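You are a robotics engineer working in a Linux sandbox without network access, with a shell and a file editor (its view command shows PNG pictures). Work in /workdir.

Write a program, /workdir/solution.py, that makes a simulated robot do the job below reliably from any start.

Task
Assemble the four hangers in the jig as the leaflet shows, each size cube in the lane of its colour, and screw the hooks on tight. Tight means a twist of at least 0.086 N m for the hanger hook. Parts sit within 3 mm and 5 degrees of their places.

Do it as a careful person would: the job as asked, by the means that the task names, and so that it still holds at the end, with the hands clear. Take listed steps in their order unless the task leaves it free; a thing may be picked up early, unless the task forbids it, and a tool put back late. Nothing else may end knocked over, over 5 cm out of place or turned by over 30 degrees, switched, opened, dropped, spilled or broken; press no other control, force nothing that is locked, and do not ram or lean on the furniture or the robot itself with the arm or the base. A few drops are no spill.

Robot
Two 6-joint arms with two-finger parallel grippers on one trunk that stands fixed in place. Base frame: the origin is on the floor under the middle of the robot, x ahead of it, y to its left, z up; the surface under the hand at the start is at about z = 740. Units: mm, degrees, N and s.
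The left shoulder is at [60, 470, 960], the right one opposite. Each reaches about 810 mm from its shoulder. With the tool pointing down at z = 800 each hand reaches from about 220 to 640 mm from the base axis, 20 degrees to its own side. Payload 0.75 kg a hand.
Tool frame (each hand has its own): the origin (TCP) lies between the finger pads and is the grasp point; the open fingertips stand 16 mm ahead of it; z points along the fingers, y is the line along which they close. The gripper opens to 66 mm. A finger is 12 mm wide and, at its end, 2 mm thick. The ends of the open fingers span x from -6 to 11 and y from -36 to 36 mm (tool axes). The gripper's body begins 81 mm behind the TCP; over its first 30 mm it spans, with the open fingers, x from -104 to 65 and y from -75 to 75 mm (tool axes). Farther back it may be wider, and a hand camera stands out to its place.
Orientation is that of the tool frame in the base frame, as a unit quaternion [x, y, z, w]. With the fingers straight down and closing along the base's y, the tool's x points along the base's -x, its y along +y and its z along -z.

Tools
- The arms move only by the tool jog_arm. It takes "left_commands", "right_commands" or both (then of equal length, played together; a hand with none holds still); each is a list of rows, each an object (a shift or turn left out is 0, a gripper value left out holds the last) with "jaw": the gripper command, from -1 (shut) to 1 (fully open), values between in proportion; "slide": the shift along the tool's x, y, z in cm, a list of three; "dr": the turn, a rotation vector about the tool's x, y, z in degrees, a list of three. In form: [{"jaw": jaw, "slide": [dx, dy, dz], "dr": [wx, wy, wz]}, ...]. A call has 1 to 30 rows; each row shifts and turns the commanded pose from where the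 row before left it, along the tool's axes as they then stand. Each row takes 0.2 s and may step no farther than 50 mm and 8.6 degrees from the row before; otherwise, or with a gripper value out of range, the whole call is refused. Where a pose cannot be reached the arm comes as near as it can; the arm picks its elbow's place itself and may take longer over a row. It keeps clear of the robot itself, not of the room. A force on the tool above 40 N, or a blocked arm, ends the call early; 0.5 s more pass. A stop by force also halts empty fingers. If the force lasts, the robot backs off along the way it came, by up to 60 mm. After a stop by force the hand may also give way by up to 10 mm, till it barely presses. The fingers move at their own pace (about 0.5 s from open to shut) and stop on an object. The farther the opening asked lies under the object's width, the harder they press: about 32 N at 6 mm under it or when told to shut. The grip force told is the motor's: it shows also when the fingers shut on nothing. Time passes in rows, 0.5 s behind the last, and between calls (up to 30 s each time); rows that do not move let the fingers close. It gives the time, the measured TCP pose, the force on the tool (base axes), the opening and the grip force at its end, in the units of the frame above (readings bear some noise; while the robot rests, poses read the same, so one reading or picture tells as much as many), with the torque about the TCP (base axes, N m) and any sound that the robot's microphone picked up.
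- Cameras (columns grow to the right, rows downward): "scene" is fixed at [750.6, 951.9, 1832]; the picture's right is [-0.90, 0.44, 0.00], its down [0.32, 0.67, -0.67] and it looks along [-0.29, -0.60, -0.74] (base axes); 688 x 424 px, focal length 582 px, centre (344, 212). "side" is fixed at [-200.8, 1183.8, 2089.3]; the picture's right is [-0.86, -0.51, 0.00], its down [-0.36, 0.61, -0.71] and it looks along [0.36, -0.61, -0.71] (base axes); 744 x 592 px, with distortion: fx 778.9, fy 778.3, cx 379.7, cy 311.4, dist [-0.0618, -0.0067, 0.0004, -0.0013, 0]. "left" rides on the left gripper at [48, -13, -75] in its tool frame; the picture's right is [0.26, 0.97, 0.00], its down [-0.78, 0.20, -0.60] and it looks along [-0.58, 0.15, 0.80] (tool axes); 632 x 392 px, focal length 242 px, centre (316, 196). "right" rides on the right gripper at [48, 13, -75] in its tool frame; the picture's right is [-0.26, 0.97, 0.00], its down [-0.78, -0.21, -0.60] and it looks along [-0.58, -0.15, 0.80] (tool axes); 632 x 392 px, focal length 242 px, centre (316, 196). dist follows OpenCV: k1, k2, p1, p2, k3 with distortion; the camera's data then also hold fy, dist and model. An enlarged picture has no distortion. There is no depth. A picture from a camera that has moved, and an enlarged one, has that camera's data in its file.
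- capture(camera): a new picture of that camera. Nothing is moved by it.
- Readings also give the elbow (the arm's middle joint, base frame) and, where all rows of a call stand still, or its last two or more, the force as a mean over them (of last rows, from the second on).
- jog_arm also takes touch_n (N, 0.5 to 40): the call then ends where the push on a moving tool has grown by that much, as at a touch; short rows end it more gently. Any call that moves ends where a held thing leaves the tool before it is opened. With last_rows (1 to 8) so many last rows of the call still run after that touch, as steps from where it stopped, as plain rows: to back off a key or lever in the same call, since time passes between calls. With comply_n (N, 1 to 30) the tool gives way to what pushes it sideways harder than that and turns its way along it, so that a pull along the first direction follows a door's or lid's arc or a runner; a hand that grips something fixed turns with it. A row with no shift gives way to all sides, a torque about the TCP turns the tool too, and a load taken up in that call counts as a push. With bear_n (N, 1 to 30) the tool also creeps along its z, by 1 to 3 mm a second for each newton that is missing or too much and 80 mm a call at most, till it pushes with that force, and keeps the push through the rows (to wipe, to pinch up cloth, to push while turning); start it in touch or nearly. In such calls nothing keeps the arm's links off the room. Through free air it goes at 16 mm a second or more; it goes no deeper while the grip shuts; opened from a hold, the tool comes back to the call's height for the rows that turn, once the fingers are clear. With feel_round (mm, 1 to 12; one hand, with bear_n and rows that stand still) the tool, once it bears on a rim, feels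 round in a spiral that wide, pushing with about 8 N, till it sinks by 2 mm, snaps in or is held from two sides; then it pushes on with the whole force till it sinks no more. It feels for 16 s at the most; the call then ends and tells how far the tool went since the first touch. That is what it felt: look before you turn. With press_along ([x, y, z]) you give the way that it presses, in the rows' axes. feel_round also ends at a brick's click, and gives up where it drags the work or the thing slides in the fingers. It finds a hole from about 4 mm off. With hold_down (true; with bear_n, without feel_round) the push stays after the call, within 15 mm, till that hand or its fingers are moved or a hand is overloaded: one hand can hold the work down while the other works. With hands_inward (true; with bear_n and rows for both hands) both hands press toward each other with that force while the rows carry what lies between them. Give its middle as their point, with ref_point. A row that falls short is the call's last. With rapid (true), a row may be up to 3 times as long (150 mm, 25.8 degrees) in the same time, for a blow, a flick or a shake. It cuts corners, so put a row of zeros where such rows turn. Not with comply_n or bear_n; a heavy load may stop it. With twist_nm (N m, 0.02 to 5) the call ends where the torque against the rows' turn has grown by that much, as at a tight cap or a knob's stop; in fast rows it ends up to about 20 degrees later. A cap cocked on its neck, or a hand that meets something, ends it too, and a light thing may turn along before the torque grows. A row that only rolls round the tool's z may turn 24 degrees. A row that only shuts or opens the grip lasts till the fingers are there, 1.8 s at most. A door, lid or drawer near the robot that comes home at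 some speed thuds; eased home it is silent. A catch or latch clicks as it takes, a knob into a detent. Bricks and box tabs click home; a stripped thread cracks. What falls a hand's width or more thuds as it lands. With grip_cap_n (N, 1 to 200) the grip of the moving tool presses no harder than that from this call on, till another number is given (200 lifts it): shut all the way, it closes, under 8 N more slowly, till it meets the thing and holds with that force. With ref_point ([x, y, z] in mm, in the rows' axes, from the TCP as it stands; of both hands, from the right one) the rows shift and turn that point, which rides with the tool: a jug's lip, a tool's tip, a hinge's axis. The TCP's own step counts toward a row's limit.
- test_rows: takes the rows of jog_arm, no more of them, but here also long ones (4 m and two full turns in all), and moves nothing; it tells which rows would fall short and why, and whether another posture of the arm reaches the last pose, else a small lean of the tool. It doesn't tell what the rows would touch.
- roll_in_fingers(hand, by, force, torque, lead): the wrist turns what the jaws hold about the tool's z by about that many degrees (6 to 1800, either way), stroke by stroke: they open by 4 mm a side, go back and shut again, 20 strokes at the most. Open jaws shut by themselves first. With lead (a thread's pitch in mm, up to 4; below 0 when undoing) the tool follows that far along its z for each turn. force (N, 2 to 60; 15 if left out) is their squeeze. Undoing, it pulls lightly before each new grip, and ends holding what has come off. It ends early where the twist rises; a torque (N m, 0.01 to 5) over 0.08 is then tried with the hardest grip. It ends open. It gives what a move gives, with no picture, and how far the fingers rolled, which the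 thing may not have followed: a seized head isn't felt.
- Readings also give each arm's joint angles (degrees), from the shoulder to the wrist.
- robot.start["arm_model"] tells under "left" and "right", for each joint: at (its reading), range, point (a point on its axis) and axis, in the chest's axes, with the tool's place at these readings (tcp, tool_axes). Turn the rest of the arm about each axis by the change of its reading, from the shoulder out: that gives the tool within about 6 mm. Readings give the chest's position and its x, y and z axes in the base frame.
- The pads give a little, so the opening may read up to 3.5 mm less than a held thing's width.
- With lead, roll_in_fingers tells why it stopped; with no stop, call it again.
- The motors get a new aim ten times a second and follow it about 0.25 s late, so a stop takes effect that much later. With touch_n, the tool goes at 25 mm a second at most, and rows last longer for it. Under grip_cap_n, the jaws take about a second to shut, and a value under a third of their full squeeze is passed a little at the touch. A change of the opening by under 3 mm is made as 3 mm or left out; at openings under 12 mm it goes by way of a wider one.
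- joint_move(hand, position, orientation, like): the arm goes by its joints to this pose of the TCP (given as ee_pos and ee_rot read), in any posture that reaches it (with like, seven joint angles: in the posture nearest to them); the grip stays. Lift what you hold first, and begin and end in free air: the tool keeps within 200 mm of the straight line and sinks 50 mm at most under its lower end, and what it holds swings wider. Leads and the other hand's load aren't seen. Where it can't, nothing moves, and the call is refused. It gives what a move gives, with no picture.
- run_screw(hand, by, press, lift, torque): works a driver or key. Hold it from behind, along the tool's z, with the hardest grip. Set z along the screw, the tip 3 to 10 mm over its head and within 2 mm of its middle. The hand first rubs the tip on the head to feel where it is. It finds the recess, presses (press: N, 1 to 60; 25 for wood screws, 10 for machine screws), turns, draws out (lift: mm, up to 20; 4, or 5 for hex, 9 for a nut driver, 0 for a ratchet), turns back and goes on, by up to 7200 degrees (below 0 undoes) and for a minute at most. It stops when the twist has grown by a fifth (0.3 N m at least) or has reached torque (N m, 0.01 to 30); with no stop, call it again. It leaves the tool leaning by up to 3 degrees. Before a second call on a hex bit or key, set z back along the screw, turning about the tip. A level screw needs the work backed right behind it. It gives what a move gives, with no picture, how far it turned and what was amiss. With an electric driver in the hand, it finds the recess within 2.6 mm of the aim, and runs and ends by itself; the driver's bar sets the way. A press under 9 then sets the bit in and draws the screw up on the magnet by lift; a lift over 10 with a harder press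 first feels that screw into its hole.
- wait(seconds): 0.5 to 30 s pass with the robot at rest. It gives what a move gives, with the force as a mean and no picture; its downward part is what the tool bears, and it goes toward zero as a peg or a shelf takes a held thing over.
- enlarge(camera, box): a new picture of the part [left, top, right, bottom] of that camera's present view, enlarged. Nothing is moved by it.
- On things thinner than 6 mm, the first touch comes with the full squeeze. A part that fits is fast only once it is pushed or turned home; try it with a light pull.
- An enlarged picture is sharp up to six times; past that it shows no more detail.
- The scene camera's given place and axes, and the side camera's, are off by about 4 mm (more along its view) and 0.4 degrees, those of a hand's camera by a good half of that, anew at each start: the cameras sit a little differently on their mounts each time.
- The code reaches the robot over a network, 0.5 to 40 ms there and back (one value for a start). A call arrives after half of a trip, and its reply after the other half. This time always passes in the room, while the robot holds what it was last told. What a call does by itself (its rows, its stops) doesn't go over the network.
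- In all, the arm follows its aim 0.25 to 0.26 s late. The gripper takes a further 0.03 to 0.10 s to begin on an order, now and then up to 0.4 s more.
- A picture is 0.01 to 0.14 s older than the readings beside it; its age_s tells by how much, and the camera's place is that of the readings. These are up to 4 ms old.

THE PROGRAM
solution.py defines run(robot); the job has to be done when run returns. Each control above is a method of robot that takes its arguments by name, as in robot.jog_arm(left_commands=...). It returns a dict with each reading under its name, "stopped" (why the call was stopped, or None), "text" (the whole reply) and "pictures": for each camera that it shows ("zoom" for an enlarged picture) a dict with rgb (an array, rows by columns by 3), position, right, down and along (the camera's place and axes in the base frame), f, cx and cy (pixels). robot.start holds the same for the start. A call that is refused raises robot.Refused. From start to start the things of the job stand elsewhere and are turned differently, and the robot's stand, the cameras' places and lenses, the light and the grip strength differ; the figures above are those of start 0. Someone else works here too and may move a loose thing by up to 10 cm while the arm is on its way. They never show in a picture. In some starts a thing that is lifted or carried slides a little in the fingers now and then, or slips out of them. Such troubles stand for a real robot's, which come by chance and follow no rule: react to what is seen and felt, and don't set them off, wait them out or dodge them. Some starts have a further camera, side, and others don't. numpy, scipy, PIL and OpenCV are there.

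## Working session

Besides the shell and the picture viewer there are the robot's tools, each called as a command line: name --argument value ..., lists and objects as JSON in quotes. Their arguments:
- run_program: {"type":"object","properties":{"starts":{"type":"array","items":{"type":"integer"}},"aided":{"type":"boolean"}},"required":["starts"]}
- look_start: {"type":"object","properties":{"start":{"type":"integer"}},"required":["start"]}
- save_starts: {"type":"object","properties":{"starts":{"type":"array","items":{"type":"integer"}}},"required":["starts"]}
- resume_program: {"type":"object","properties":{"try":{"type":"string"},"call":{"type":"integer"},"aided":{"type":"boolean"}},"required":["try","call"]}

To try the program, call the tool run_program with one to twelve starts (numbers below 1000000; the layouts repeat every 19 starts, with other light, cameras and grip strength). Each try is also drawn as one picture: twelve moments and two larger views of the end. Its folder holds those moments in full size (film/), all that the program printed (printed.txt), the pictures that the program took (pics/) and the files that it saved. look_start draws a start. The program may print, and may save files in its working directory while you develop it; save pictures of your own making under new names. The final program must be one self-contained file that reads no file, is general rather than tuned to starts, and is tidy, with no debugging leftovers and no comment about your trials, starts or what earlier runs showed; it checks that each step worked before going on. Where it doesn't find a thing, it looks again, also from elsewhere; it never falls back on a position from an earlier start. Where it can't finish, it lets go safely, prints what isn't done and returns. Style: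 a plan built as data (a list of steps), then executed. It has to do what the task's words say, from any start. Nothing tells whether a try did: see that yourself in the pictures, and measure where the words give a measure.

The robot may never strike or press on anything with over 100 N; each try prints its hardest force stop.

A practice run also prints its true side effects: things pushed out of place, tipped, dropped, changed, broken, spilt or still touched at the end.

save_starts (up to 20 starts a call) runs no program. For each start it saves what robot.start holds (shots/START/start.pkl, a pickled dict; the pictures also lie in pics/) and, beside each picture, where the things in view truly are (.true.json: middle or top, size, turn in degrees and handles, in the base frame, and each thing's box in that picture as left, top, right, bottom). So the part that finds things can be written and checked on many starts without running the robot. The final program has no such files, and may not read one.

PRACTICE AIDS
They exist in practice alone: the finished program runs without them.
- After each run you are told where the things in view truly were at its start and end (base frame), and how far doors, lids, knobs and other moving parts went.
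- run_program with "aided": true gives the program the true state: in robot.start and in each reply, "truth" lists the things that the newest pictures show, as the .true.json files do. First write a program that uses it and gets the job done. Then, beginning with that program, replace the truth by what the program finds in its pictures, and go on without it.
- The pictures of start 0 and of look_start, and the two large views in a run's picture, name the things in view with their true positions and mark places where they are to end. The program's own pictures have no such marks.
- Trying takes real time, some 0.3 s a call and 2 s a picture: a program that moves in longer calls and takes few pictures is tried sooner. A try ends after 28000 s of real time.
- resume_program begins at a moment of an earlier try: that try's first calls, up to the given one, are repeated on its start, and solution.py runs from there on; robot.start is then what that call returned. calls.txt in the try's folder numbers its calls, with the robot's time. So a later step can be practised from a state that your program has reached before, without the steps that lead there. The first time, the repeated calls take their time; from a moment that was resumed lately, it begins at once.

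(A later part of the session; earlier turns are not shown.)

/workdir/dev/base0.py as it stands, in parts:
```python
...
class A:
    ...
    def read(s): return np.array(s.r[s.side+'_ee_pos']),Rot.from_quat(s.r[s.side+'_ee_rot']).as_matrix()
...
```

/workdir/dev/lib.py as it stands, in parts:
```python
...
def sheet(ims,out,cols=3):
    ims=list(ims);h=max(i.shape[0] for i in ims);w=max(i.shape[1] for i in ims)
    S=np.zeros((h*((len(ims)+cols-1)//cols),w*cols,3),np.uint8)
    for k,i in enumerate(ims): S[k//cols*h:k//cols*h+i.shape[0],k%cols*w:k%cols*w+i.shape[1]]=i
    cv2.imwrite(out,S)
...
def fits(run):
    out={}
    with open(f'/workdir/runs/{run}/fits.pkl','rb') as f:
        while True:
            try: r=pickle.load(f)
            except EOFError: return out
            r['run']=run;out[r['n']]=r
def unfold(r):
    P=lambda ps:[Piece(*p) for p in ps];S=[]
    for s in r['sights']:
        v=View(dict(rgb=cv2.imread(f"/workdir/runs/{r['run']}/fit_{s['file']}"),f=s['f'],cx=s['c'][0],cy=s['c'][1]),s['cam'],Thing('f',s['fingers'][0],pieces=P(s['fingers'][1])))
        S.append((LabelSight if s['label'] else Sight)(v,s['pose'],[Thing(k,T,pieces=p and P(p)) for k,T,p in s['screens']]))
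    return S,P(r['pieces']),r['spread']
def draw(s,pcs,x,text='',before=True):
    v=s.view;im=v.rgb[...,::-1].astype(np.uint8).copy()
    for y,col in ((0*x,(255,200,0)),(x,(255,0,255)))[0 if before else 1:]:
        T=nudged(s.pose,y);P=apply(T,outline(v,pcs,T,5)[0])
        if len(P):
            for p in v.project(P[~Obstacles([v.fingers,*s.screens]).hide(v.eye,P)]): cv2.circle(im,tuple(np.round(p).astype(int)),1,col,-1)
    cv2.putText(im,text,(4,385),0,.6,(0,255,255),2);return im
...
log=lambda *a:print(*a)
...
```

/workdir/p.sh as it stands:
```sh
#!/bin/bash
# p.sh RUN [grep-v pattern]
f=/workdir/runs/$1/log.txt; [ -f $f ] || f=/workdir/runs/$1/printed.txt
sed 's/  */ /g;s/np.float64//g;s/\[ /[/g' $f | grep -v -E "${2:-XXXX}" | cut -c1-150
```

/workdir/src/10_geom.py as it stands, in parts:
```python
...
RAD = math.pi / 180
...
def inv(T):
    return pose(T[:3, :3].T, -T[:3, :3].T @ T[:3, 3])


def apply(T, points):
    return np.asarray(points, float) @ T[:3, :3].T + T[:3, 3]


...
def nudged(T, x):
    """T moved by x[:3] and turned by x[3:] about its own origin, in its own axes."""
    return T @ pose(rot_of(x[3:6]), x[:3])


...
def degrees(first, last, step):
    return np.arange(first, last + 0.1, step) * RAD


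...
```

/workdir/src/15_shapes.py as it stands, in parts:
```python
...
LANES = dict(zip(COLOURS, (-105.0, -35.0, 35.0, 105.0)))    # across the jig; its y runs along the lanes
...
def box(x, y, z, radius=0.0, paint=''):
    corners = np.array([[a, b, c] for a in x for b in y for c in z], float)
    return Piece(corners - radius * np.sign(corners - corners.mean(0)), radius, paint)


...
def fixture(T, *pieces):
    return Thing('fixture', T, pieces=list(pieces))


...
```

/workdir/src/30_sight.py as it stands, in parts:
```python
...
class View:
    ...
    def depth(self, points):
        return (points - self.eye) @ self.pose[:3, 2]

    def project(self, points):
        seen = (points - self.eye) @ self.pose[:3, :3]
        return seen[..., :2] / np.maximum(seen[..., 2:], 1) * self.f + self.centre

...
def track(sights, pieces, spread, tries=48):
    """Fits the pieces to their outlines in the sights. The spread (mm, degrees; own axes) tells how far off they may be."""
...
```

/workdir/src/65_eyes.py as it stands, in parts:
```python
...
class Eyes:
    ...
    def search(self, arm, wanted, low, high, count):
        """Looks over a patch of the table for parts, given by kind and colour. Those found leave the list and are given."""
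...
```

```bash
cd /workdir; ./p.sh 034_start6 "spot|measure bar" | awk '!/tour/ || $2>70' | head -75; echo; ./p.sh 034_start9 "spot|measure bar|tour|hold|jig \[" | head -40
```

```text
 88 40 f32 misfits [1. 0.8 1.4 1. 1. 1.1 0.8 0.8 0.8 0.5 1.3 1.4 0.7 1. 1.4 1.1]
[calibrate call 40 t 88 cpu 4]
 121 66 f57 bench [568.87 329.04 0. ] -0.24335043867552855 missing []
[survey call 66 t 121 cpu 8]
 121 66 f57 jig costs [inf 4.03 inf 3.01 inf 2.86 inf 2.98 inf]
 131 74 f57 jig grip 29.8
 136 75 f57 jig drag [7.5 3.6 -0.3] [-0.23 0.23 0.44] ((10.056782597263199), (0.04646389584155212))
 141 79 f57 tour 30 0.67 [382.78 -104.92 1000.81]
 144 81 f60 jig [489.76 24.81 766.2 ] -10.852685508459064 0.88
[jig call 81 t 144 cpu 9]
 144 81 f60 bar blue: left from [651.15 328.38 752.15] to [592.88 5.04 766.2 ] tilt 45 45 cost 1.92
 162 95 f66 hold bar [-1.22 0.82 -0.64] [0.49 0.43 -0.43] 0.74 0.73 412 3.7 
 168 99 f70 hold bar [-1.21 0.46 -0.63] [0.47 0.79 -0.45] 0.76 0.76 413 3.7 
 170 100 f70 tour 124 0.92 [447.92 -145.5 917.91]
 174 102 f72 watch jig [0.17 0.55 -0.39] [0.12 0.04 0. ] 0.88 179
 174 104 f72 tour 124 0.86 [320.7 73.44 947.3 ]
 182 107 f74 watch jig [0.03 -0.26 0. ] [-0.03 -0.1 -0.08] 0.88 184
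 182 109 f75 watch [-2.2 -3.53 -5.17] [-0.83 3.05 0.65] 0.65 1103
 188 114 f75 down 6.3 [1.85 0.64 10.38] [0.3 0.5 3.7]
 189 115 f75 down -1.6 [1.54 0.25 4.88] [-1.7 1. 5.3]
 190 116 f75 down -3 [1.71 -0.05 4.85] [-4.1 2.8 5.5]
 192 117 f75 down -3 [2.4 -0.42 5.04] [-6.8 5.3 6.4]
 192 117 f75 STUCK bar [2.4 -0.42 5.04]
 194 120 f80 hold bar [-4.71 4.72 -0.53] [4.24 4.05 -0.24] 0.72 0.75 502 3.3 SLID
 195 121 f80 tour 137 0.85 [323.54 69.8 949.51]
 196 123 f82 watch jig [0.09 -0.14 0.12] [-0. -0.11 -0.08] 0.89 169
 196 125 f82 tour 137 0.85 [493.5 -170.05 993.01]
 204 128 f84 watch jig [0.23 0.31 -0.03] [0.09 -0.03 -0.11] 0.88 155
 204 130 f85 watch [-1.82 0.15 2.89] [-0.46 -8.87 -0.06] 0.59 1027
 210 134 f85 down 6.8 [3.1 -1.52 14.33] [0.8 0.6 4. ]
 211 135 f85 down 2.3 [3.89 -1.79 13.64] [-1.7 0.2 6.7]
 212 136 f85 down 1.6 [4.46 -1.92 13.28] [-3.3 1.7 6.3]
 212 136 f85 STUCK bar [4.46 -1.92 13.28]
 214 139 f90 hold bar [-5.69 4.75 0.97] [4.33 4.8 0.39] 0.51 0.76 369 3.4 SLID
 215 140 f90 tour 105 0.83 [484.22 -202.93 936.4 ]
 217 142 f92 watch jig [-0.7 1.54 0.26] [0.07 -0.06 0.44] 0.86 146
 217 144 f92 tour 105 0.67 [284.32 -54.1 965.79]
 221 146 f94 watch jig [-1.43 1.05 0.39] [0.01 0. 0.61] 0.88 154
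 221 148 f95 TROUBLE bar_blue the bar is not to be seen over the jig
[bar_blue_t0 call 149 t 221 cpu 16]
 221 151 f100 hold bar [-5.52 5.06 0.6 ] [4.05 3.95 0.83] 0.69 0.75 429 3.4 SLID
 229 155 f105 hold bar [-6.61 6.51 -0.49] [5.21 4.99 -0.17] 0.44 0.74 439 3.4 SLID
 233 159 f105 down 6.8 [-1.29 -0.38 6.81] [0.5 -0.5 0.9]
 234 160 f105 down -3 [0.41 0.28 -1.66] [-1.5 0.6 2.6]
 235 161 f105 down -5.7 [1.48 -0.17 -1.76] [0. 0.9 5.6]
 239 164 f105 bar blue: left from [652.22 328.61 752.44] to [592.88 5.04 766.2 ] tilt 45 45 cost 1.91
 252 177 f111 hold bar [-1.19 0.91 -0.15] [0.19 0.2 -0.55] 0.73 0.73 413 3.7 
 259 181 f115 hold bar [-1.79 0.83 -5.73] [0.36 1.01 -0.87] 0.71 0.76 365 3.7 SLID
 260 182 f115 tour 122 0.92 [448.11 -145.8 913.8 ]
 265 184 f117 watch jig [-0.54 1.76 -0.19] [0.06 0.04 0.48] 0.88 174
 265 186 f117 tour 122 0.85 [321.05 73.23 943.19]
 273 189 f119 watch jig [-0.83 1.09 0.12] [-0.01 -0.11 0.4 ] 0.88 182
 273 191 f120 watch [-0.29 -0.93 -1.73] [0.32 -1.38 -0.74] 0.72 1117
 278 195 f120 down 7.0 [0.53 3.19 6.09] [0.5 0.7 0.4]
 279 196 f120 down -3 [1.4 2.7 -1.75] [-2.1 2.1 -0.1]
 280 197 f120 down -5.7 [1.97 2.51 -3.13] [-2.6 3.8 1.6]
[bar_blue call 202 t 284 cpu 21]
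 284 202 f121 bar green: left from [596.34 328.82 752.25] to [524.13 18.22 766.2 ] tilt 22 23 cost 1.65
 302 216 f127 hold bar [-0.68 -0.16 -0.13] [0.02 0.4 -0.02] 0.77 0.77 612 3.8 
 310 220 f131 hold bar [-0.21 -0.26 0.55] [-0.09 0.02 0.03] 0.78 0.78 612 3.8 
 312 221 f131 tour 65 0.89 [458.19 -198.92 947.52]
 316 223 f133 watch jig [-1.08 1.35 -0.47] [-0.03 -0.03 0.33] 0.85 138
 316 225 f133 tour 65 0.92 [628.75 -167.79 947.52]
 322 227 f135 watch jig [-1.16 1.32 0.35] [-0.19 -0.28 0.13] 0.84 149
 322 229 f136 watch [0.02 -0.74 -1.61] [-0.4 -0.44 -0.11] 0.68 1037
 328 235 f136 down 5.3 [0.58 1.65 5.9 ] [1.4 0.1 1.3]
 329 236 f136 down -3 [0.39 1.6 -2.75] [-0.6 0.1 1. ]
 330 237 f136 down -6.8 [1.58 0.96 -3.35] [0. 0.5 7.6]
[bar_green call 242 t 335 cpu 24]
 335 242 f137 bar yellow: left from [541.63 329.23 752.02] to [455.38 31.4 766.2 ] tilt 8 8 cost 1.53
 357 258 f143 hold bar [0.04 -0.47 0.58] [0.16 0.21 -0.16] 0.79 0.79 597 3.7 
 365 262 f147 hold bar [-0.37 -0.49 -10.29] [0. 0.29 0.98] 0.41 0.76 532 3.8 SLID
 366 263 f147 tour 38 0.8 [433.99 -193.72 941.03]
 371 265 f149 watch jig [-0.81 0.82 -0. ] [0.03 -0.02 0.35] 0.79 85
 371 267 f149 tour 38 0.7 [221.19 -64. 970.42]

 93 49 f32 misfits [0.8 0.8 1. 1.3 0.9 1.4 1.1 1.1 0.8 0.5 1.6 0.8 1.1 1.8 1. 1.4]
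[calibrate call 49 t 93 cpu 5]
 122 72 f67 bench [463.54 186.4 0. ] 0.6171990971315664 missing []
[survey call 72 t 122 cpu 9]
 122 72 f67 jig costs [0.09 1.51 1.69 1.82 2.4 2.15 inf 2.39 inf]
[jig call 72 t 122 cpu 10]
 122 72 f67 bar red: left from [545.84 187.28 752.11] to [519.13 -86.75 766.2 ] tilt 45 45 cost 2.06
 156 98 f82 watch [1.2 -1.74 -0.3 ] [-0.14 -0.74 -0.2 ] 0.7 1065
 162 104 f82 down 5.1 [-1.09 0.8 4.02] [0.5 0. 1. ]
 163 105 f82 down -3 [-0.47 -0.44 -1.71] [-2.4 2.3 0.8]
 164 106 f82 down -5.7 [0.75 -1.03 -1.98] [-2.3 2.6 6.5]
[bar_red call 111 t 168 cpu 14]
 168 111 f83 bar yellow: left from [436. 186.16 752.24] to [449.68 -95.58 766.2 ] tilt 37 38 cost 1.78
 206 138 f98 watch [-2.51 -1.94 -5.61] [-0.38 2.34 0.26] 0.77 982
 212 144 f98 down 4.7 [2.35 1.51 9.54] [-2.2 5.1 5.5]
 214 145 f98 down -2.5 [1.1 1.49 -2.94] [0.4 -0.3 0.8]
 214 146 f98 down -6.9 [1.66 0.23 -5.67] [-1.3 3. 0.6]
 215 147 f98 down -9.7 [2.26 -0.47 -6.23] [0.2 1.7 6.3]
[bar_yellow call 152 t 219 cpu 17]
 219 152 f99 bar green: left from [381.36 185.3 752.29] to [380.24 -104.41 766.2 ] tilt 30 30 cost 1.68
 252 178 f114 watch [-0.19 0.03 -1.29] [-0.13 0.6 0.15] 0.77 1034
 257 182 f114 down 6.0 [-1.16 1.11 3.69] [0.4 0.6 -0.1]
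 258 183 f114 down -3 [-0.9 0.38 -1.97] [-1.5 1.5 3.3]
 259 184 f114 down -6.0 [0.46 -0.74 -2.18] [-2.5 4.5 5.7]
[bar_green call 189 t 263 cpu 21]
 263 189 f115 bar blue: left from [490.97 186.87 752.16] to [310.8 -113.24 766.2 ] tilt 22 23 cost 1.6
 299 216 f130 watch [-0.71 -1.5 -1.77] [-0.87 0.51 0.08] 0.66 1180
 304 220 f130 down 5.6 [-0.21 0.93 4.16] [0.3 -1. 1.1]
 305 221 f130 down -3 [-0.2 -0.06 -2.76] [0.1 0. 3.2]
 306 222 f130 down -6.8 [0.77 -0.69 -2.71] [-0.1 1.5 8.4]
[bar_blue call 227 t 310 cpu 24]
```

```bash
cd /workdir; python3 - <<'EOF'
exec(open('/workdir/dev/lib.py').read())
ims=[]
for run,n in (('034_start6',75),('034_start9',98)):
    F=fits(run);S,pcs,sp=unfold(F[n])
    for s in S: ims.append(draw(s,pcs,F[n]['nudge'],str(n)))
sheet(ims,'/tmp/s.png',3)
EOF
```

```text
(no output)
```

View /tmp/s.png

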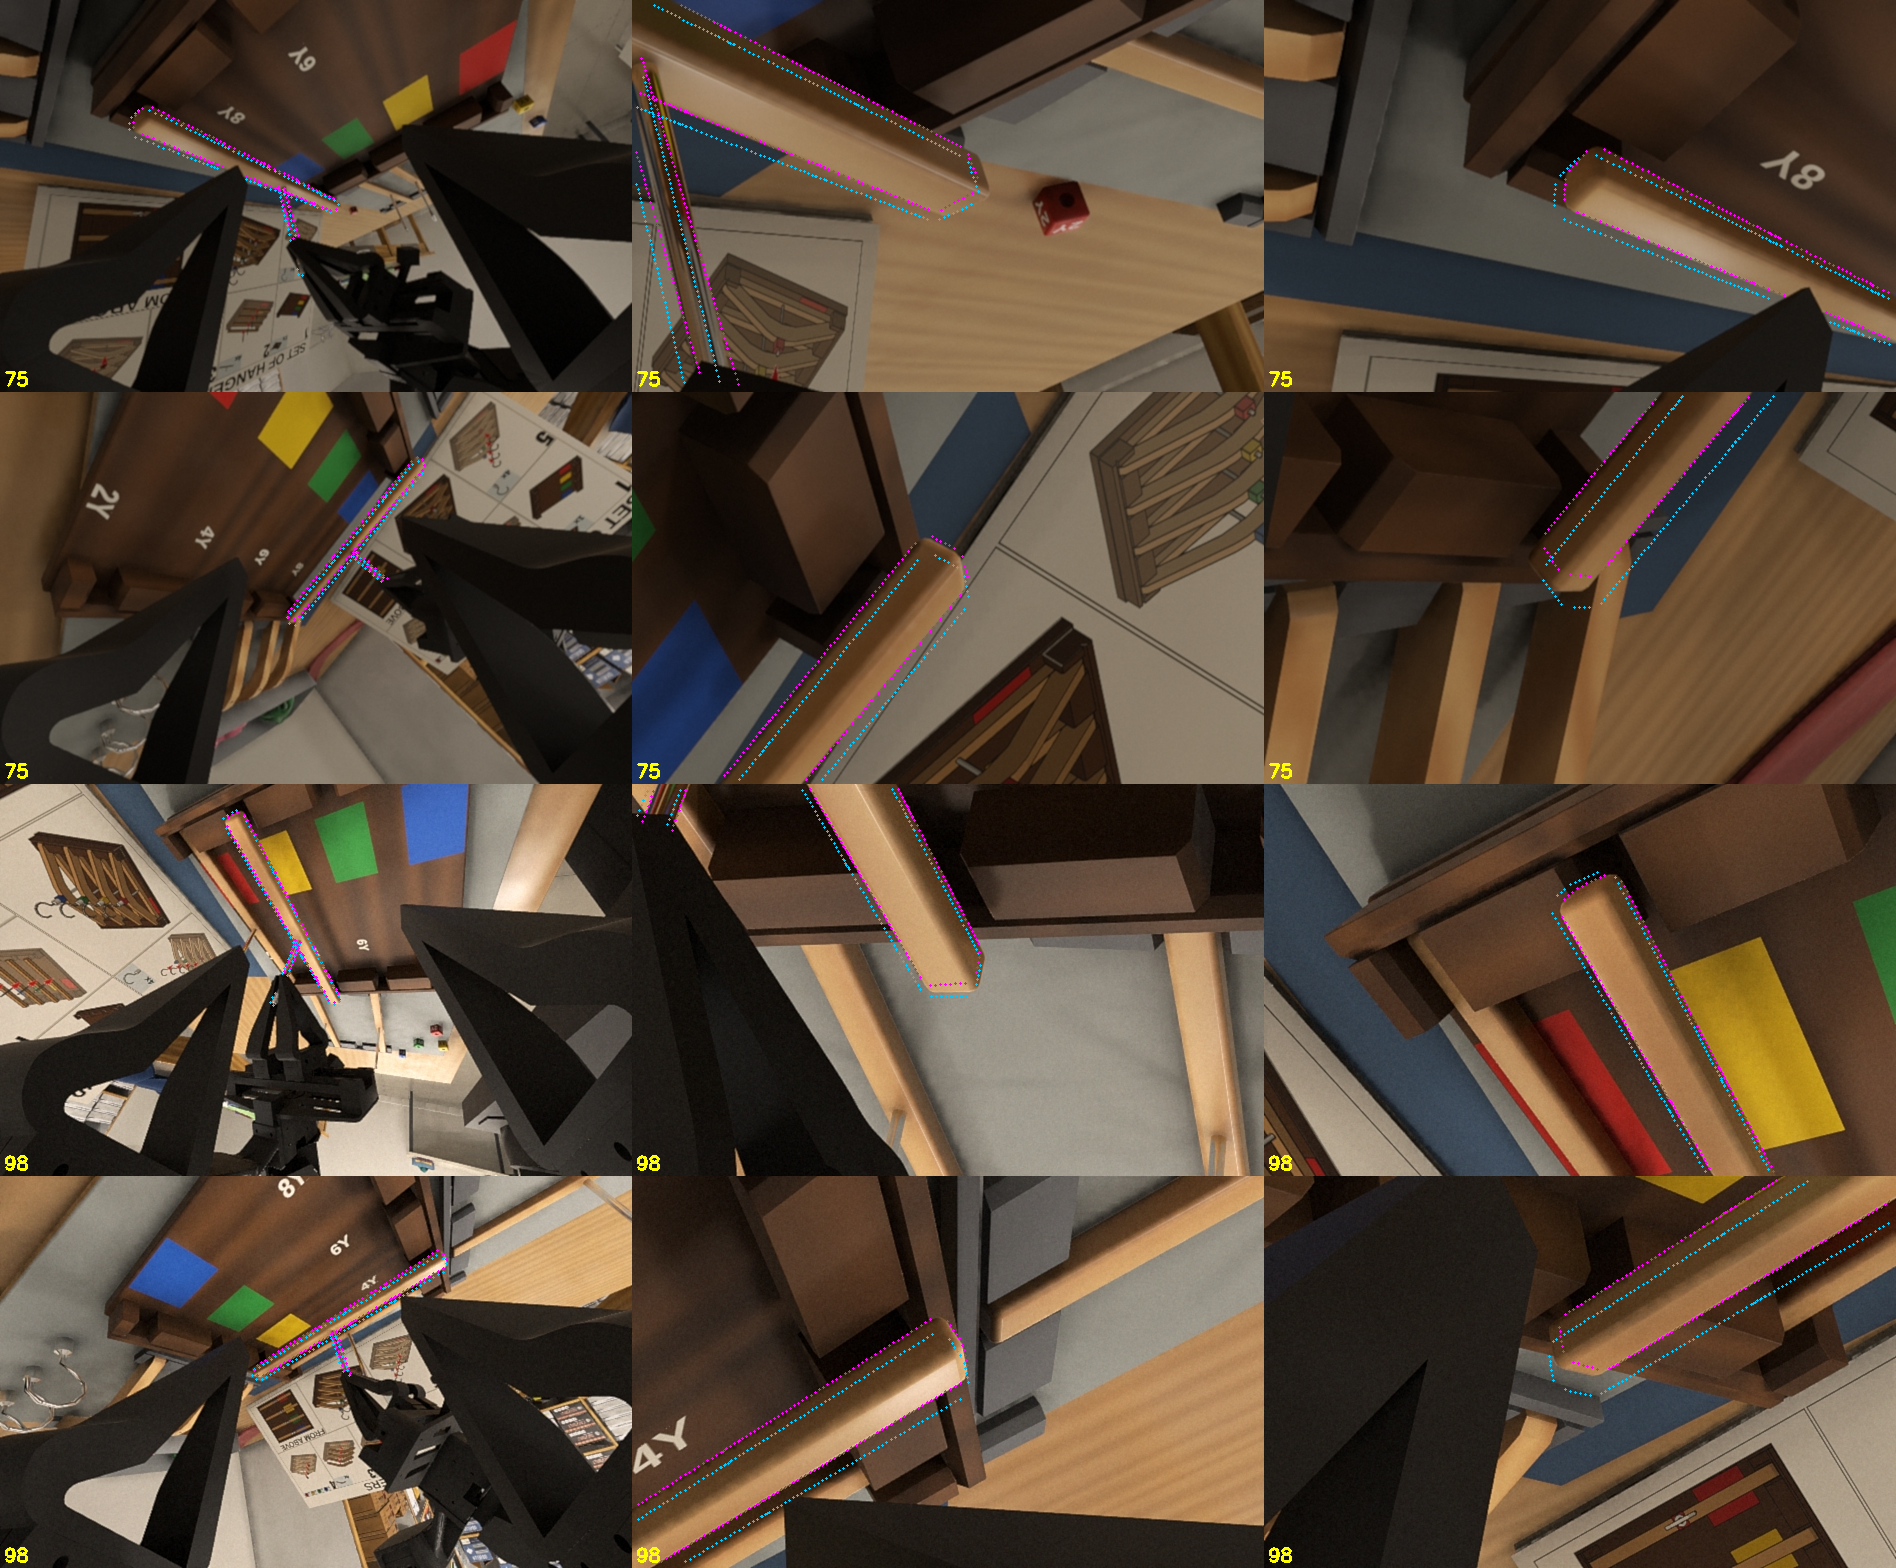

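```bash
cd /workdir; cat > /tmp/t4.py <<'EOF'
exec(open('/workdir/dev/lib.py').read())
import re
for run in ('034_start6','034_start9','033_start6'):
    F=fits(run);L=open(f'runs/{run}/log.txt').read().splitlines()
    for n,r in F.items():
        if r['who']=='watch' and len(r['pieces'])==7:
            S,pcs,sp=unfold(r)
            rest=[l for l in L if f' f{n} ' in l and 'down' in l]
            for s in S: s.screens=list(s.screens)+[fixture(nudged(s.pose,r['nudge']*.5),box((-15,15),(-107,107),(-8,20)))]
            f=track(S,pcs,(4,4,3,2,2,2))
            eyes=np.unique(np.array([apply(inv(s.pose),s.view.eye) for s in S]).round(),axis=0)
            print(run[:3],n,r['nudge'][:3].round(1),(r['nudge'][3:]/RAD).round(1),'->',f.nudge[:3].round(1),(f.nudge[3:]/RAD).round(1),round(f.share,2),f.sought,'ang',np.degrees(np.arctan2(eyes[:,0],eyes[:,2])).round(),'rest',rest and re.search(r'\[.*?\]',rest[-1])[0])
EOF
python3 /tmp/t4.py
```

```text
034 75 [-2.2 -3.5 -5.2] [-0.8  3.1  0.7] -> [ 1.9 -1.5 -2.1] [-0.1 -0.5  0.3] 0.64 352 ang [43. 62.] rest [ 2.4  -0.42  5.04]
034 85 [-1.8  0.1  2.9] [-0.5 -8.9 -0.1] -> [-0.   0.   5.4] [ 0.2 -0.8  0.4] 0.61 332 ang [22. 61.] rest [ 4.46 -1.92 13.28]
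034 95 [-4.2  3.6  1.1] [ 6.  -5.7 -0.7] -> [-9.6  2.9  1. ] [-1.3  1.3  1.6] 0.5 315 ang [15. 48.] rest []
034 120 [-0.3 -0.9 -1.7] [ 0.3 -1.4 -0.7] -> [ 1.3  1.7 -0.8] [ 0.  -1.1 -0.1] 0.72 352 ang [42. 61.] rest [ 1.97  2.51 -3.13]
034 136 [ 0.  -0.7 -1.6] [-0.4 -0.4 -0.1] -> [ 0.1 -0.9  1.3] [-1.9 -0.4 -0.1] 0.68 303 ang [-43.  10.] rest [ 1.58  0.96 -3.35]
034 152 [-0.  -1.7  1. ] [-0.8  0.3 -0. ] -> [-0.  -1.6  0.7] [-0.6  0.3 -0. ] 0.73 306 ang [-6. 49.] rest [ 6.08 -5.11 10.88]
034 162 [-1.  -4.   7.4] [-4.8 -1.5  2.6] -> [-2.7 -3.6 -0. ] [-0.1  0.2  0.3] 0.5 99 ang [-14.  51.] rest [ 8.53  0.25 21.77]
034 194 [-8.   9.1 -1.2] [-0.5 -0.1  3.4] -> [-4.2 -1.3  0.5] [0.8 1.  2.2] 0.4 260 ang [-34.  48.] rest [5.59 2.56 7.48]
034 204 [-9.   2.5  4.7] [-0.1 -1.8  3.5] -> [-4.9 -1.8 -3.7] [-2.3 -1.4  0.5] 0.4 270 ang [-39.  46.] rest [ 3.92 -3.34 14.06]
034 257 [-9.2 11.  -0.7] [-0.4  0.   3.6] -> [-9.1 11.  -0.2] [-0.4 -0.2 -0.6] 0.48 448 ang [-36.   3.] rest [ 0.56 -0.71 -2.72]
034 82 [ 1.2 -1.7 -0.3] [-0.1 -0.7 -0.2] -> [ 0.8 -2.3 -0.6] [-0.  -0.4 -0.4] 0.7 332 ang [10. 50.] rest [ 0.75 -1.03 -1.98]
034 98 [-2.5 -1.9 -5.6] [-0.4  2.3  0.3] -> [ 0.1 -1.4 -2.9] [ 0.4 -0.2 -0. ] 0.67 235 ang [34. 56.] rest [ 2.26 -0.47 -6.23]
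034 114 [-0.2  0.  -1.3] [-0.1  0.6  0.2] -> [ 0.4 -0.1 -1.5] [-0.  -0.2  0.4] 0.75 311 ang [-35.  33.] rest [ 0.46 -0.74 -2.18]
034 130 [-0.7 -1.5 -1.8] [-0.9  0.5  0.1] -> [-0.4 -1.5 -1.3] [-1.   0.1  0.2] 0.71 380 ang [-47.  23.] rest [ 0.77 -0.69 -2.71]
033 15 [ 5.  -1.8  0. ] [-1.4 -1.8  1.3] -> [ 5.1 -1.8 -1.8] [-0.5 -1.7  1.3] 0.64 352 ang [-6. 45.] rest [ 1.62 -0.37 -1.31]
033 31 [2.7 2.6 1.7] [ 1.  -1.2 -0. ] -> [ 2.2  3.4 -1.6] [ 2.7 -0.3 -0.3] 0.66 384 ang [-16.  14.] rest [ 2.29 -1.38  1.54]
033 47 [ 2.1 -0.3  0.7] [-0.2 -0.3 -0.3] -> [ 1.6 -1.2 -0.4] [-0.5 -0.3 -0.1] 0.51 329 ang [29. 30.] rest [-0.3  -0.24  0.17]
033 63 [-3.2  1.3 -0.9] [-0.5  2.1 -0.5] -> [-7.5  8.6 -3.4] [-1.   0.7  0.9] 0.71 250 ang [39. 39.] rest [ 5.18 -2.48 10.77]
033 73 [ 0.2 -1.2  6.1] [-1.5  1.4  0.1] -> [-5.4  8.3 -4.3] [-4.3 -1.   1.2] 0.78 223 ang [36. 36.] rest [ 9.12  3.2  14.13]
033 83 [-0.4 -0.8  3.7] [-0.7  1.   0.1] -> [-4.1  6.1  0.7] [-0.9 -0.9  1. ] 0.65 255 ang [36. 36.] rest [ 3.89 -0.16  3.35]
033 108 [-4.5  3.3 -2.8] [-0.4  2.1 -0.6] -> [-4.1  2.9 -3.2] [-1.2  1.5 -0.4] 0.57 278 ang [39. 39.] rest [ 5.81 -3.93  8.98]
033 118 [-0.6 -0.6  5.3] [-1.7  2.1 -0.1] -> [-5.4  7.5 -2.3] [-3.5  0.3  0.9] 0.73 156 ang [37. 36.] rest [4.03 0.13 4.07]
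033 128 [ 0.3 -1.3  5.7] [-1.6 -0.9  0.4] -> [-5.2  7.  -2.7] [-2.8 -1.4  1. ] 0.73 138 ang [34. 35.] rest [ 5.59 -0.75  5.5 ]
033 153 [-1.3  0.3  2. ] [-0.5  0.9 -0.8] -> [-1.8  0.8  0. ] [-1.5  0.3 -0.5] 0.63 317 ang [13. 38.] rest [1.21 0.86 0.83]
```

```bash
cd /workdir; ./p.sh 034_start6 "spot|measure bar" | awk '$1>=365 && $1<=650' | cut -c1-120
```

```text
 365 262 f147 hold bar [-0.37 -0.49 -10.29] [0. 0.29 0.98] 0.41 0.76 532 3.8 SLID
 366 263 f147 tour 38 0.8 [433.99 -193.72 941.03]
 371 265 f149 watch jig [-0.81 0.82 -0. ] [0.03 -0.02 0.35] 0.79 85
 371 267 f149 tour 38 0.7 [221.19 -64. 970.42]
 379 270 f151 watch jig [-1.57 1.01 0.26] [-0.04 0.01 0.57] 0.8 86
 379 272 f152 watch [-0.04 -1.65 1.02] [-0.81 0.26 -0.01] 0.68 1051
 386 278 f152 down 7.2 [2.54 -2.88 13.69] [1.1 -1.4 6.8]
 387 279 f152 down 1.7 [6.17 -4.41 11.68] [1.3 -1. 11.3]
 388 280 f152 down -0.3 [6.34 -4.84 11.18] [1.1 -0.9 10.4]
 390 281 f152 down -0.8 [6.08 -5.11 10.88] [0.2 0.6 11. ]
 390 281 f152 STUCK bar [6.08 -5.11 10.88]
 391 284 f157 hold bar [6.27 -7.31 -12.43] [-7.24 -6.51 1.39] 0.2 0.63 563 4.4 SLID
 393 285 f157 tour 33 0.55 [219.89 -65.38 970.7 ]
 395 287 f159 watch jig [-4.62 4.07 0.95] [0.02 -0.04 -0.47] 0.81 84
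 395 289 f159 tour 33 0.77 [491.28 -191.35 1021.97]
 403 292 f161 watch jig [-4.25 5.04 -0.46] [-0.04 -0.03 -0.97] 0.85 112
 403 294 f162 watch [-0.97 -3.99 7.38] [-4.82 -1.49 2.6 ] 0.68 773
 409 299 f162 down 14.9 [4.47 2.02 22.1 ] [-0.6 0.7 2.5]
 410 300 f162 down 10.1 [8.25 0.58 21.74] [0.9 1.8 5.2]
 412 301 f162 down 9.7 [8.53 0.25 21.77] [-0.5 2.1 4.3]
 412 301 f162 STUCK bar [8.53 0.25 21.77]
 413 304 f167 hold bar [15.58 -12.19 -19.28] [-8.14 -9.24 1.68] 0.28 0.5 395 4.2 SLID
 414 305 f167 tour 73 0.76 [491.22 -192.24 1017.54]
 416 307 f169 watch jig [-5.36 6.1 -0.31] [-0.04 -0.06 -1.41] 0.8 119
 416 309 f169 tour 73 0.61 [204.28 1.93 966.27]
 416 309 f169 TROUBLE bar_yellow no clear way for the right arm
 416 312 f174 hold bar [18.33 -13.85 -16.55] [-8.64 -10.78 1.98] 0.28 0.49 569 4.2 SLID
 424 316 f179 hold bar [25.11 -22.35 -13.03] [-13.26 -13.32 4.12] 0.14 0.57 529 3.9 SLID
 430 321 f179 down 7.6 [-1.62 1.03 8.33] [1.2 0.4 0.8]
 431 322 f179 down -3 [0.19 1.67 -0.59] [-0.8 1.8 2.2]
 435 325 f179 bar yellow: left from [542.89 328.83 752.15] to [455.38 31.4 766.2 ] tilt 7 8 cost 1.53
 449 339 f185 hold bar [-0.54 0.06 0.98] [0.31 0.53 -0.31] 0.8 0.8 576 3.7 
 457 343 f189 hold bar [-0.48 0.04 1.18] [-0.16 -0.34 -0.17] 0.79 0.8 577 3.7 
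 458 344 f189 tour 39 0.85 [492.68 -196.24 947.14]
 463 346 f191 watch jig [-10.34 10.96 0.05] [-0.08 -0.02 -3.62] 0.79 94
 463 348 f191 tour 39 0.7 [220.78 -64.5 976.53]
 472 351 f193 watch jig [-10.92 10.51 0.57] [0.06 0.09 -3.13] 0.82 83
 472 353 f194 watch [-8.04 9.08 -1.24] [-0.46 -0.09 3.41] 0.69 907
 479 359 f194 down 6.3 [1.24 2.6 11.95] [-2. 2.9 6.1]
 480 360 f194 down -0.0 [4.7 2.96 7.75] [-2.2 3.9 14.5]
 481 361 f194 down -3 [5.52 2.49 7.57] [-2.5 5.7 14.6]
 482 362 f194 down -3 [5.59 2.56 7.48] [-4.6 6.7 12.4]
 482 362 f194 STUCK bar [5.59 2.56 7.48]
 484 365 f199 hold bar [-0.28 0.24 1.41] [0.07 -0.57 0.33] 0.8 0.79 509 3.7 
 486 366 f199 tour 52 0.69 [222.27 -60.78 977.73]
 487 368 f201 watch jig [-11. 10.14 0.28] [-0.01 0.11 -3.27] 0.86 100
 487 370 f201 tour 52 0.85 [494.55 -191.73 948.34]
 496 373 f203 watch jig [-9.7 11.05 -0.23] [-0.07 -0.05 -3.68] 0.81 95
 496 375 f204 watch [-9.03 2.5 4.69] [-0.05 -1.84 3.46] 0.6 877
 499 377 f204 down 19.1 [0.33 -0.66 22.43] [0. 0.9 3.5]
 500 378 f204 down 10.4 [0.37 -1.18 14.94] [-1.5 2.6 5.2]
 501 379 f204 down 2.9 [3.44 -2.84 14.12] [-2.2 2.1 14. ]
 503 380 f204 down 2.1 [3.92 -3.34 14.06] [-1.6 2.5 16. ]
 503 380 f204 STUCK bar [3.92 -3.34 14.06]
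 504 383 f209 hold bar [-2.9 2.56 1.08] [2.07 1.24 2. ] 0.79 0.79 443 3.8 
 506 384 f209 tour 44 0.8 [491.85 -199.14 945.54]
 507 386 f211 watch jig [-9.97 11.27 -0.12] [-0.13 -0.05 -3.6 ] 0.79 92
 507 388 f211 tour 44 0.69 [220.28 -66.73 974.93]
 507 388 f211 TROUBLE bar_yellow no clear way for the right arm
 507 391 f216 hold bar [-2.9 2.15 1.33] [1.83 1.4 2.07] 0.79 0.79 532 3.8 
 516 395 f221 hold bar [-2.97 1.96 1.35] [1.75 1.58 2.09] 0.79 0.79 535 3.8 
 521 400 f221 down 6.2 [-1.15 0.55 5.02] [0.1 0. 0.6]
 522 401 f221 down -3 [0.08 -0.05 -0.5 ] [0.1 -0.8 5.7]
 526 404 f221 bar yellow: left from [542.6 329.29 752.07] to [455.38 31.4 766.2 ] tilt 7 8 cost 1.53
 540 418 f227 hold bar [-0.02 -0.29 1.4 ] [0.02 -0.02 0.03] 0.79 0.8 582 3.7 
 548 422 f231 hold bar [-0.03 -0.35 1.5 ] [-0.33 -0.56 0.12] 0.8 0.8 577 3.7 
 549 423 f231 tour 39 0.85 [493.57 -196.58 947.29]
 554 425 f233 watch jig [-10.62 11. -0.36] [-0.09 -0.02 -3.59] 0.79 94
 554 427 f233 tour 39 0.7 [221.91 -64.34 976.68]
 554 427 f233 TROUBLE bar_yellow no clear way for the right arm
 554 430 f237 hold bar [-0.09 -0.31 1.39] [-0.4 -0.64 0.13] 0.79 0.8 571 3.7 
 562 434 f241 hold bar [-0.3 -0.43 1.14] [-0.04 0.34 -0. ] 0.8 0.8 562 3.7 
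 567 439 f241 down 5.9 [0.29 0.47 6.27] [0.9 0.3 0.2]
 568 440 f241 down -3 [1.46 0.17 0.16] [-1. 0. 9.9]
 572 443 f241 bar yellow: left from [542.47 329.63 752.11] to [455.38 31.4 766.2 ] tilt 7 8 cost 1.53
 585 456 f247 hold bar [0.52 -1.71 -15.71] [0.18 0.63 3.5 ] 0.38 0.77 501 3.9 SLID
 593 460 f252 hold bar [1.1 -1.62 -14.85] [0.46 0.64 3.48] 0.28 0.78 574 3.9 SLID
 595 461 f252 tour 34 0.75 [379.33 -172.04 1028.06]
 599 463 f254 watch jig [-10.17 11.06 -0.65] [0.03 0.05 -3.47] 0.81 122
 599 465 f254 tour 34 0.85 [492.63 -196.52 947.4 ]
 602 467 f256 watch jig [-10.19 10.84 0.04] [-0.1 -0.01 -3.64] 0.79 95
 602 469 f257 watch [-9.24 11. -0.67] [-0.43 0.02 3.56] 0.74 1200
 608 475 f257 down 6.1 [0.16 0.06 7.26] [-0.1 0.2 1.4]
 609 476 f257 down -3 [-0.06 -0.06 -2.17] [0.7 -1.3 1.6]
 610 477 f257 down -6.2 [0.56 -0.71 -2.72] [0.6 1.1 7.9]
 614 482 f258 NOT THERE
 614 482 f258 bar red: left from [486.36 329.75 752.16] to [386.63 44.58 766.2 ] tilt 0 0 cost 1.5
 630 496 f264 hold bar [-0.21 0.46 0.37] [0.3 -0.27 -0.04] 0.81 0.81 698 3.5 
 638 500 f268 hold bar [-0.46 0.33 0.98] [0.03 0.42 -0.15] 0.8 0.8 708 3.5 
 639 501 f268 tour 46 0.84 [470.49 -188.77 947.26]
 645 503 f270 watch jig [-9.82 10.62 -0.52] [-0.01 0.16 -3.04] 0.69 63
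 645 505 f270 tour 46 0.66 [173.95 -2.61 976.65]
 645 505 f270 TROUBLE bar_red no clear way for the right arm
 645 508 f274 hold bar [-0.46 0.32 0.96] [0. 0.44 -0.16] 0.8 0.8 705 3.5 
```

```bash
cd /workdir; awk '$1>=262 && $1<=283' runs/034_start6/moves.txt | sed 's/  */ /g' | cut -c1-170;  python3 - <<'EOF'
exec(open('/workdir/dev/lib.py').read())
ims=[]
for run,n in (('034_start6',152),('034_start6',194)):
    F=fits(run);S,pcs,sp=unfold(F[n])
    for s in S: ims.append(draw(s,pcs,F[n]['nudge'],str(n)))
sheet(ims,'/tmp/s.png',3)
EOF
```

```text
 263 r watch n 1 dt 1.4 q [ 7.6 -18.5 115.2 -1.5 82.1 7.9] miss [ 0. -0.6 0.68 0.18 -0.02 -0.03] mm [-3.5 0.2 -0.8] F [ 0.5 0.1 -0.2]
 264 r travel n18 dt 4.4 q [ 28.1 34.1 80.9 44.5 63.8 -45.5] miss [ 0.16 -0.27 0.63 -0.17 -0.31 0.25] mm [-2.4 -0.4 -1.3] F [-2.9 -1.3 1.3]
 269 r travel n36 dt 8.6 q [ 79.5 27.9 86. -47. 67.6 20.9] miss [-0.1 -0.41 0.7 -0.01 -0.24 0.03] mm [ 0.1 -2.5 -0.2] F [0.4 1.5 1.7]
 273 l glide n 2 dt 1.6 q [47.5 50.3 44.2 0.6 78.9 -3.8] miss [ 0.06 0.14 0.16 -0.18 -0.16 0.07] mm [-0.1 0.2 -2.3] F [-3.1 3.5 -0.9]
 274 l glide n 1 dt 0.8 q [47.5 49.8 44.2 0.5 78.8 -3.8] miss [ 0.04 -0.32 0.16 -0.19 -0.27 0.05] mm [ 0.7 -0.3 2.5] F [ 4.8 -3.7 -0.7]
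 275 l glide n 1 dt 0.7 q [47.5 50.2 43.9 0.5 79.3 -3.8] miss [ 0.03 0.07 -0.12 -0.2 0.26 0.07] mm [-0.1 0.6 -0.2] F [-3.3 4.1 -0.8]
 276 l glide n 1 dt 0.8 q [47.4 49.8 44.6 0.9 79. -3.9] miss [-0.01 -0.29 0.59 0.14 -0.07 -0.09] mm [-1.4 1. -0.3] F [ 4.7 -5.4 -1.1]
 277 l glide n 4 dt 1.3 q [47.4 50.4 45.8 0.8 77. -3.9] miss [-0. -0.11 0.13 0.07 -0.06 0. ] mm [-0.3 -0. 0.5] F [ 1.4 -1.3 2.6]
 278 l glide n 4 dt 1.3 q [47.4 50.5 46.7 0.8 75.1 -4. ] miss [ 0.01 -0.44 -0.33 -0. -0.11 -0.01] mm [ 1.6 -1.9 6.5] F [ 1.1 -1.4 6.8]
 279 l glide n 4 dt 1.4 q [47.3 50.5 47.2 0.6 73.8 -3.9] miss [-0.08 -0.75 -0.35 -0.14 -0.59 0.03] mm [ 4.2 -2.6 10. ] F [ 1.3 -1. 11.3]
 280 l glide n 4 dt 1.3 q [47.4 50.4 47.5 0.6 73.5 -4. ] miss [-0.05 -0.94 -0.25 -0.17 -0.66 -0.01] mm [ 4.2 -2.9 11.6] F [ 1.1 -0.9 10.4]
 281 l glide n 4 dt 1.3 q [47.4 50.5 47.3 0.6 73.6 -4. ] miss [-0.01 -0.82 -0.53 -0.18 -0.42 0.01] mm [ 4. -3.3 11.8] F [ 0.2 0.6 11. ]
 282 l glide n 6 dt 1.7 q [48. 50.5 44.7 0.5 77.3 -4.4] miss [ 0.55 0.76 0.31 -0.1 -0.05 -0.49] mm [-5.4 -2.1 -9.7] F [ 0.8 -2.7 -6.9]
```

View /tmp/s.png

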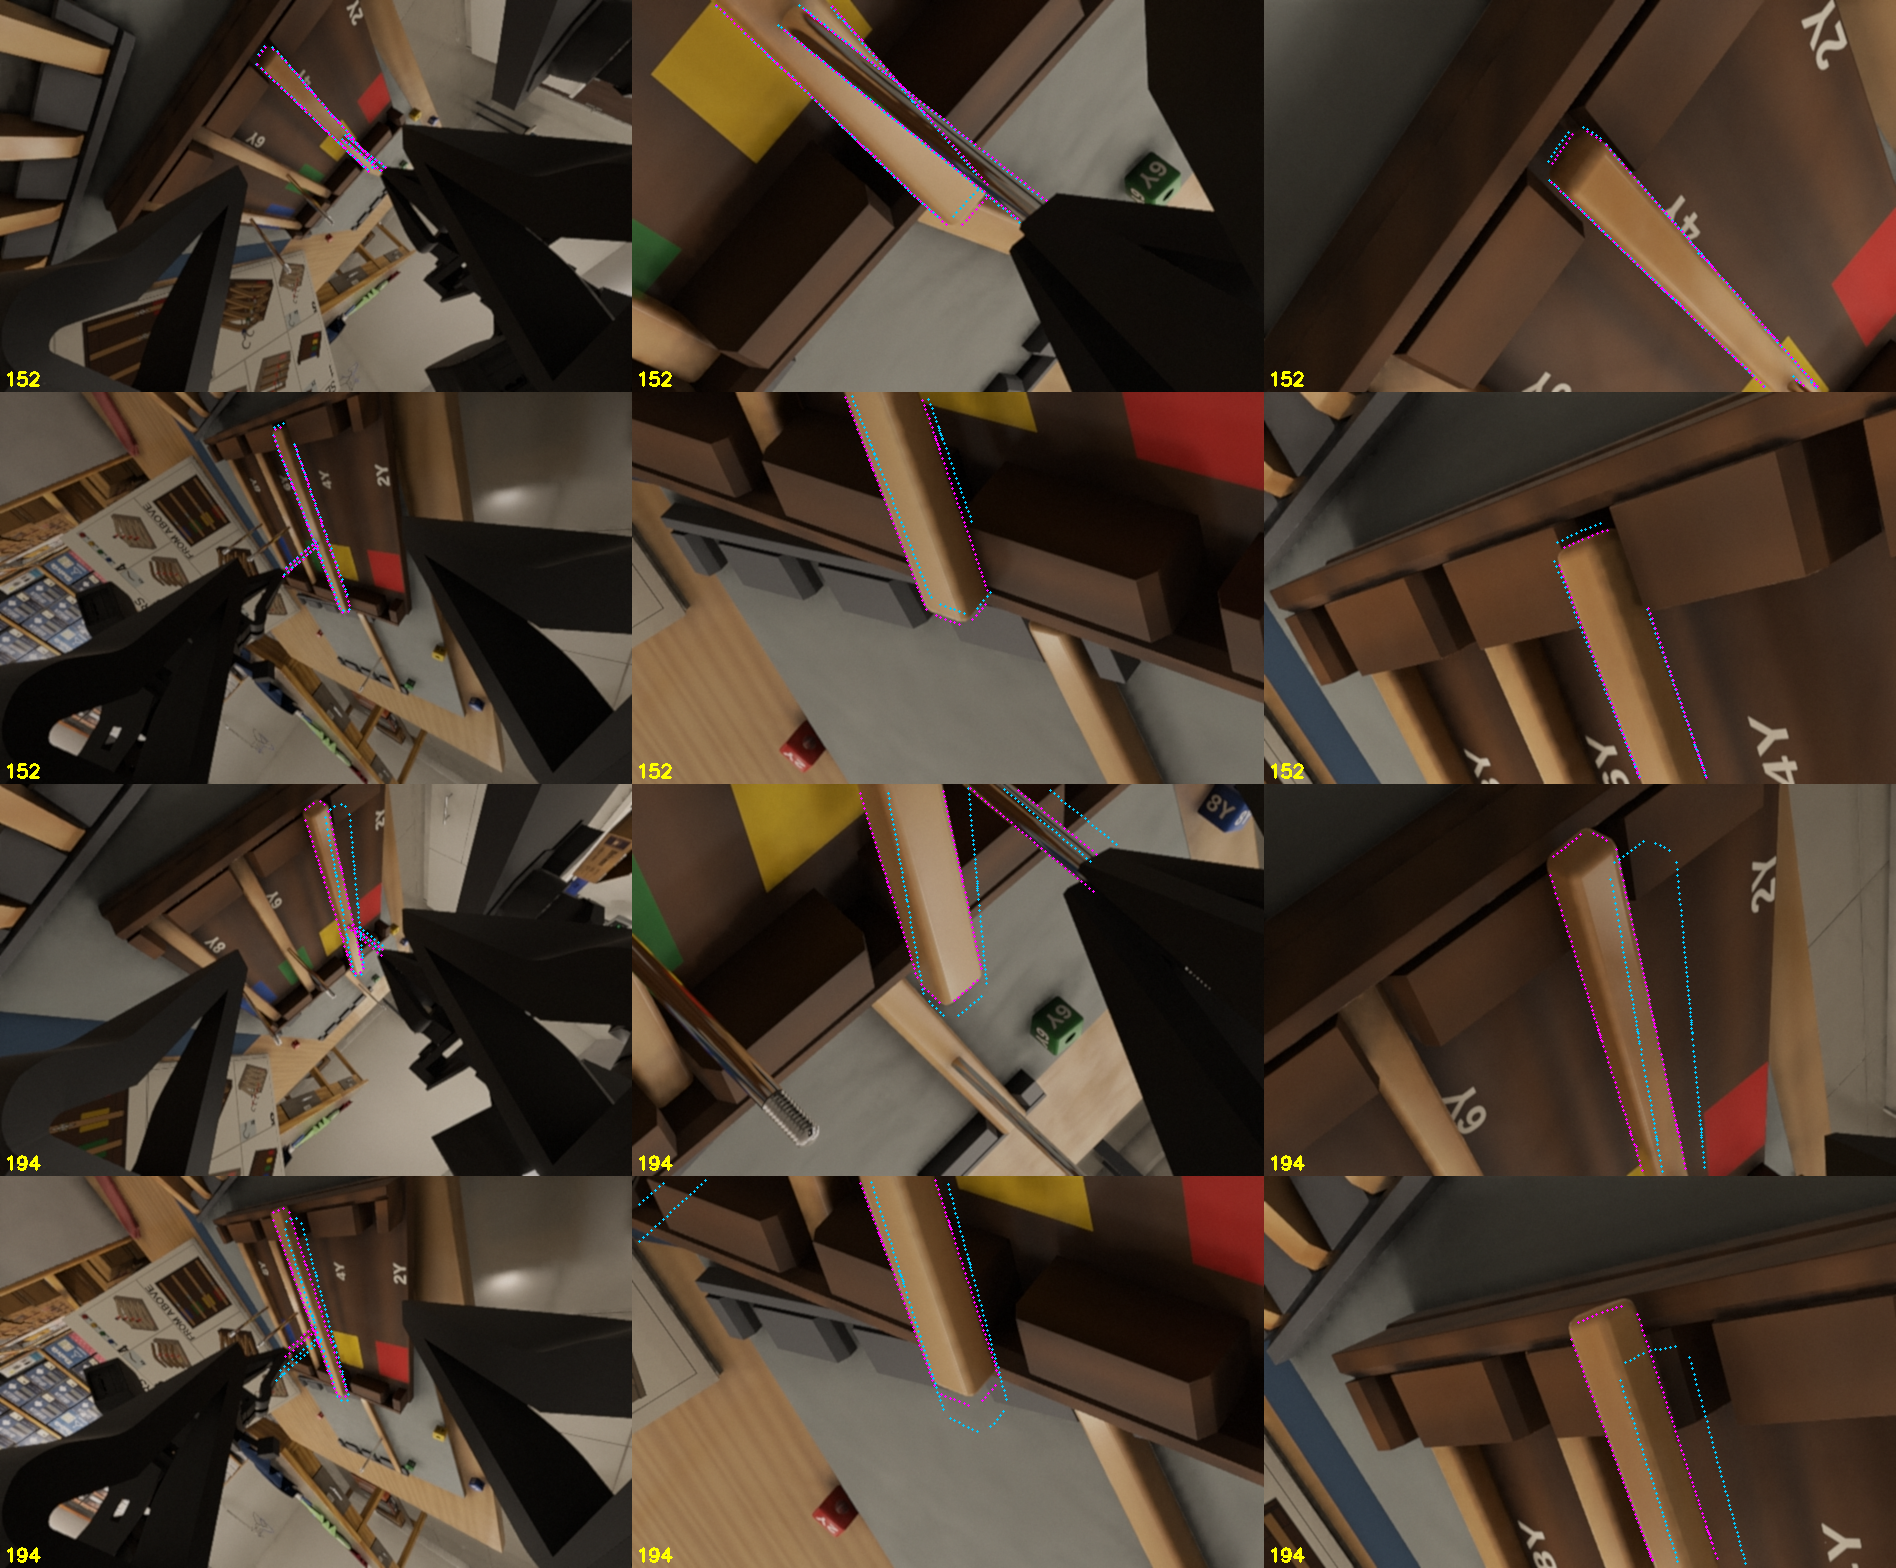

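```bash
cd /workdir; cat > /tmp/t5.py <<'EOF'
exec(open('/workdir/dev/lib.py').read())
ims=[]
def lines(im,v,T,segs,col):
    for a,b in segs:
        P=apply(T,np.linspace(a,b,max(2,int(math.dist(a,b)/1.0))))
        for p in v.project(P[v.depth(P)>20]): cv2.circle(im,tuple(np.round(p*1.5+.25).astype(int)),1,col,-1)
for run,n,ks in (('034_start9',98,(1,2,4,5)),('034_start6',75,(2,4))):
    F=fits(run);S,pcs,sp=unfold(F[n])
    J=[F[m] for m in range(n-4,n) if len(F[m]['sights'])==2]
    for k in ks:
        s=S[k];r=min(J,key=lambda r:np.linalg.norm(r['sights'][0]['cam'][:3,3]-s.view.eye));T=nudged(r['sights'][0]['pose'],r['nudge'])
        im=cv2.resize((255*(s.view.rgb[...,::-1]/255)**.55).astype(np.uint8),None,fx=1.5,fy=1.5,interpolation=cv2.INTER_CUBIC)
        for sd in(-1,1):
            lines(im,s.view,T,[((-128,126.3*sd,24),(128,126.3*sd,24))],(0,255,255))
            lines(im,s.view,T,[((x+d,104*sd,z),(x+d,126*sd,z)) for x in LANES.values() for d,z in ((-10,24),(10,24))],(255,0,255))
            lines(im,s.view,T,[((x+d,104*sd,0),(x+d,104*sd,24)) for x in LANES.values() for d in (-8,8)],(255,255,0))
        ims.append(im)
sheet(ims,'/tmp/s.png',2)
EOF
python3 /tmp/t5.py
```

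```text
(no output)
```

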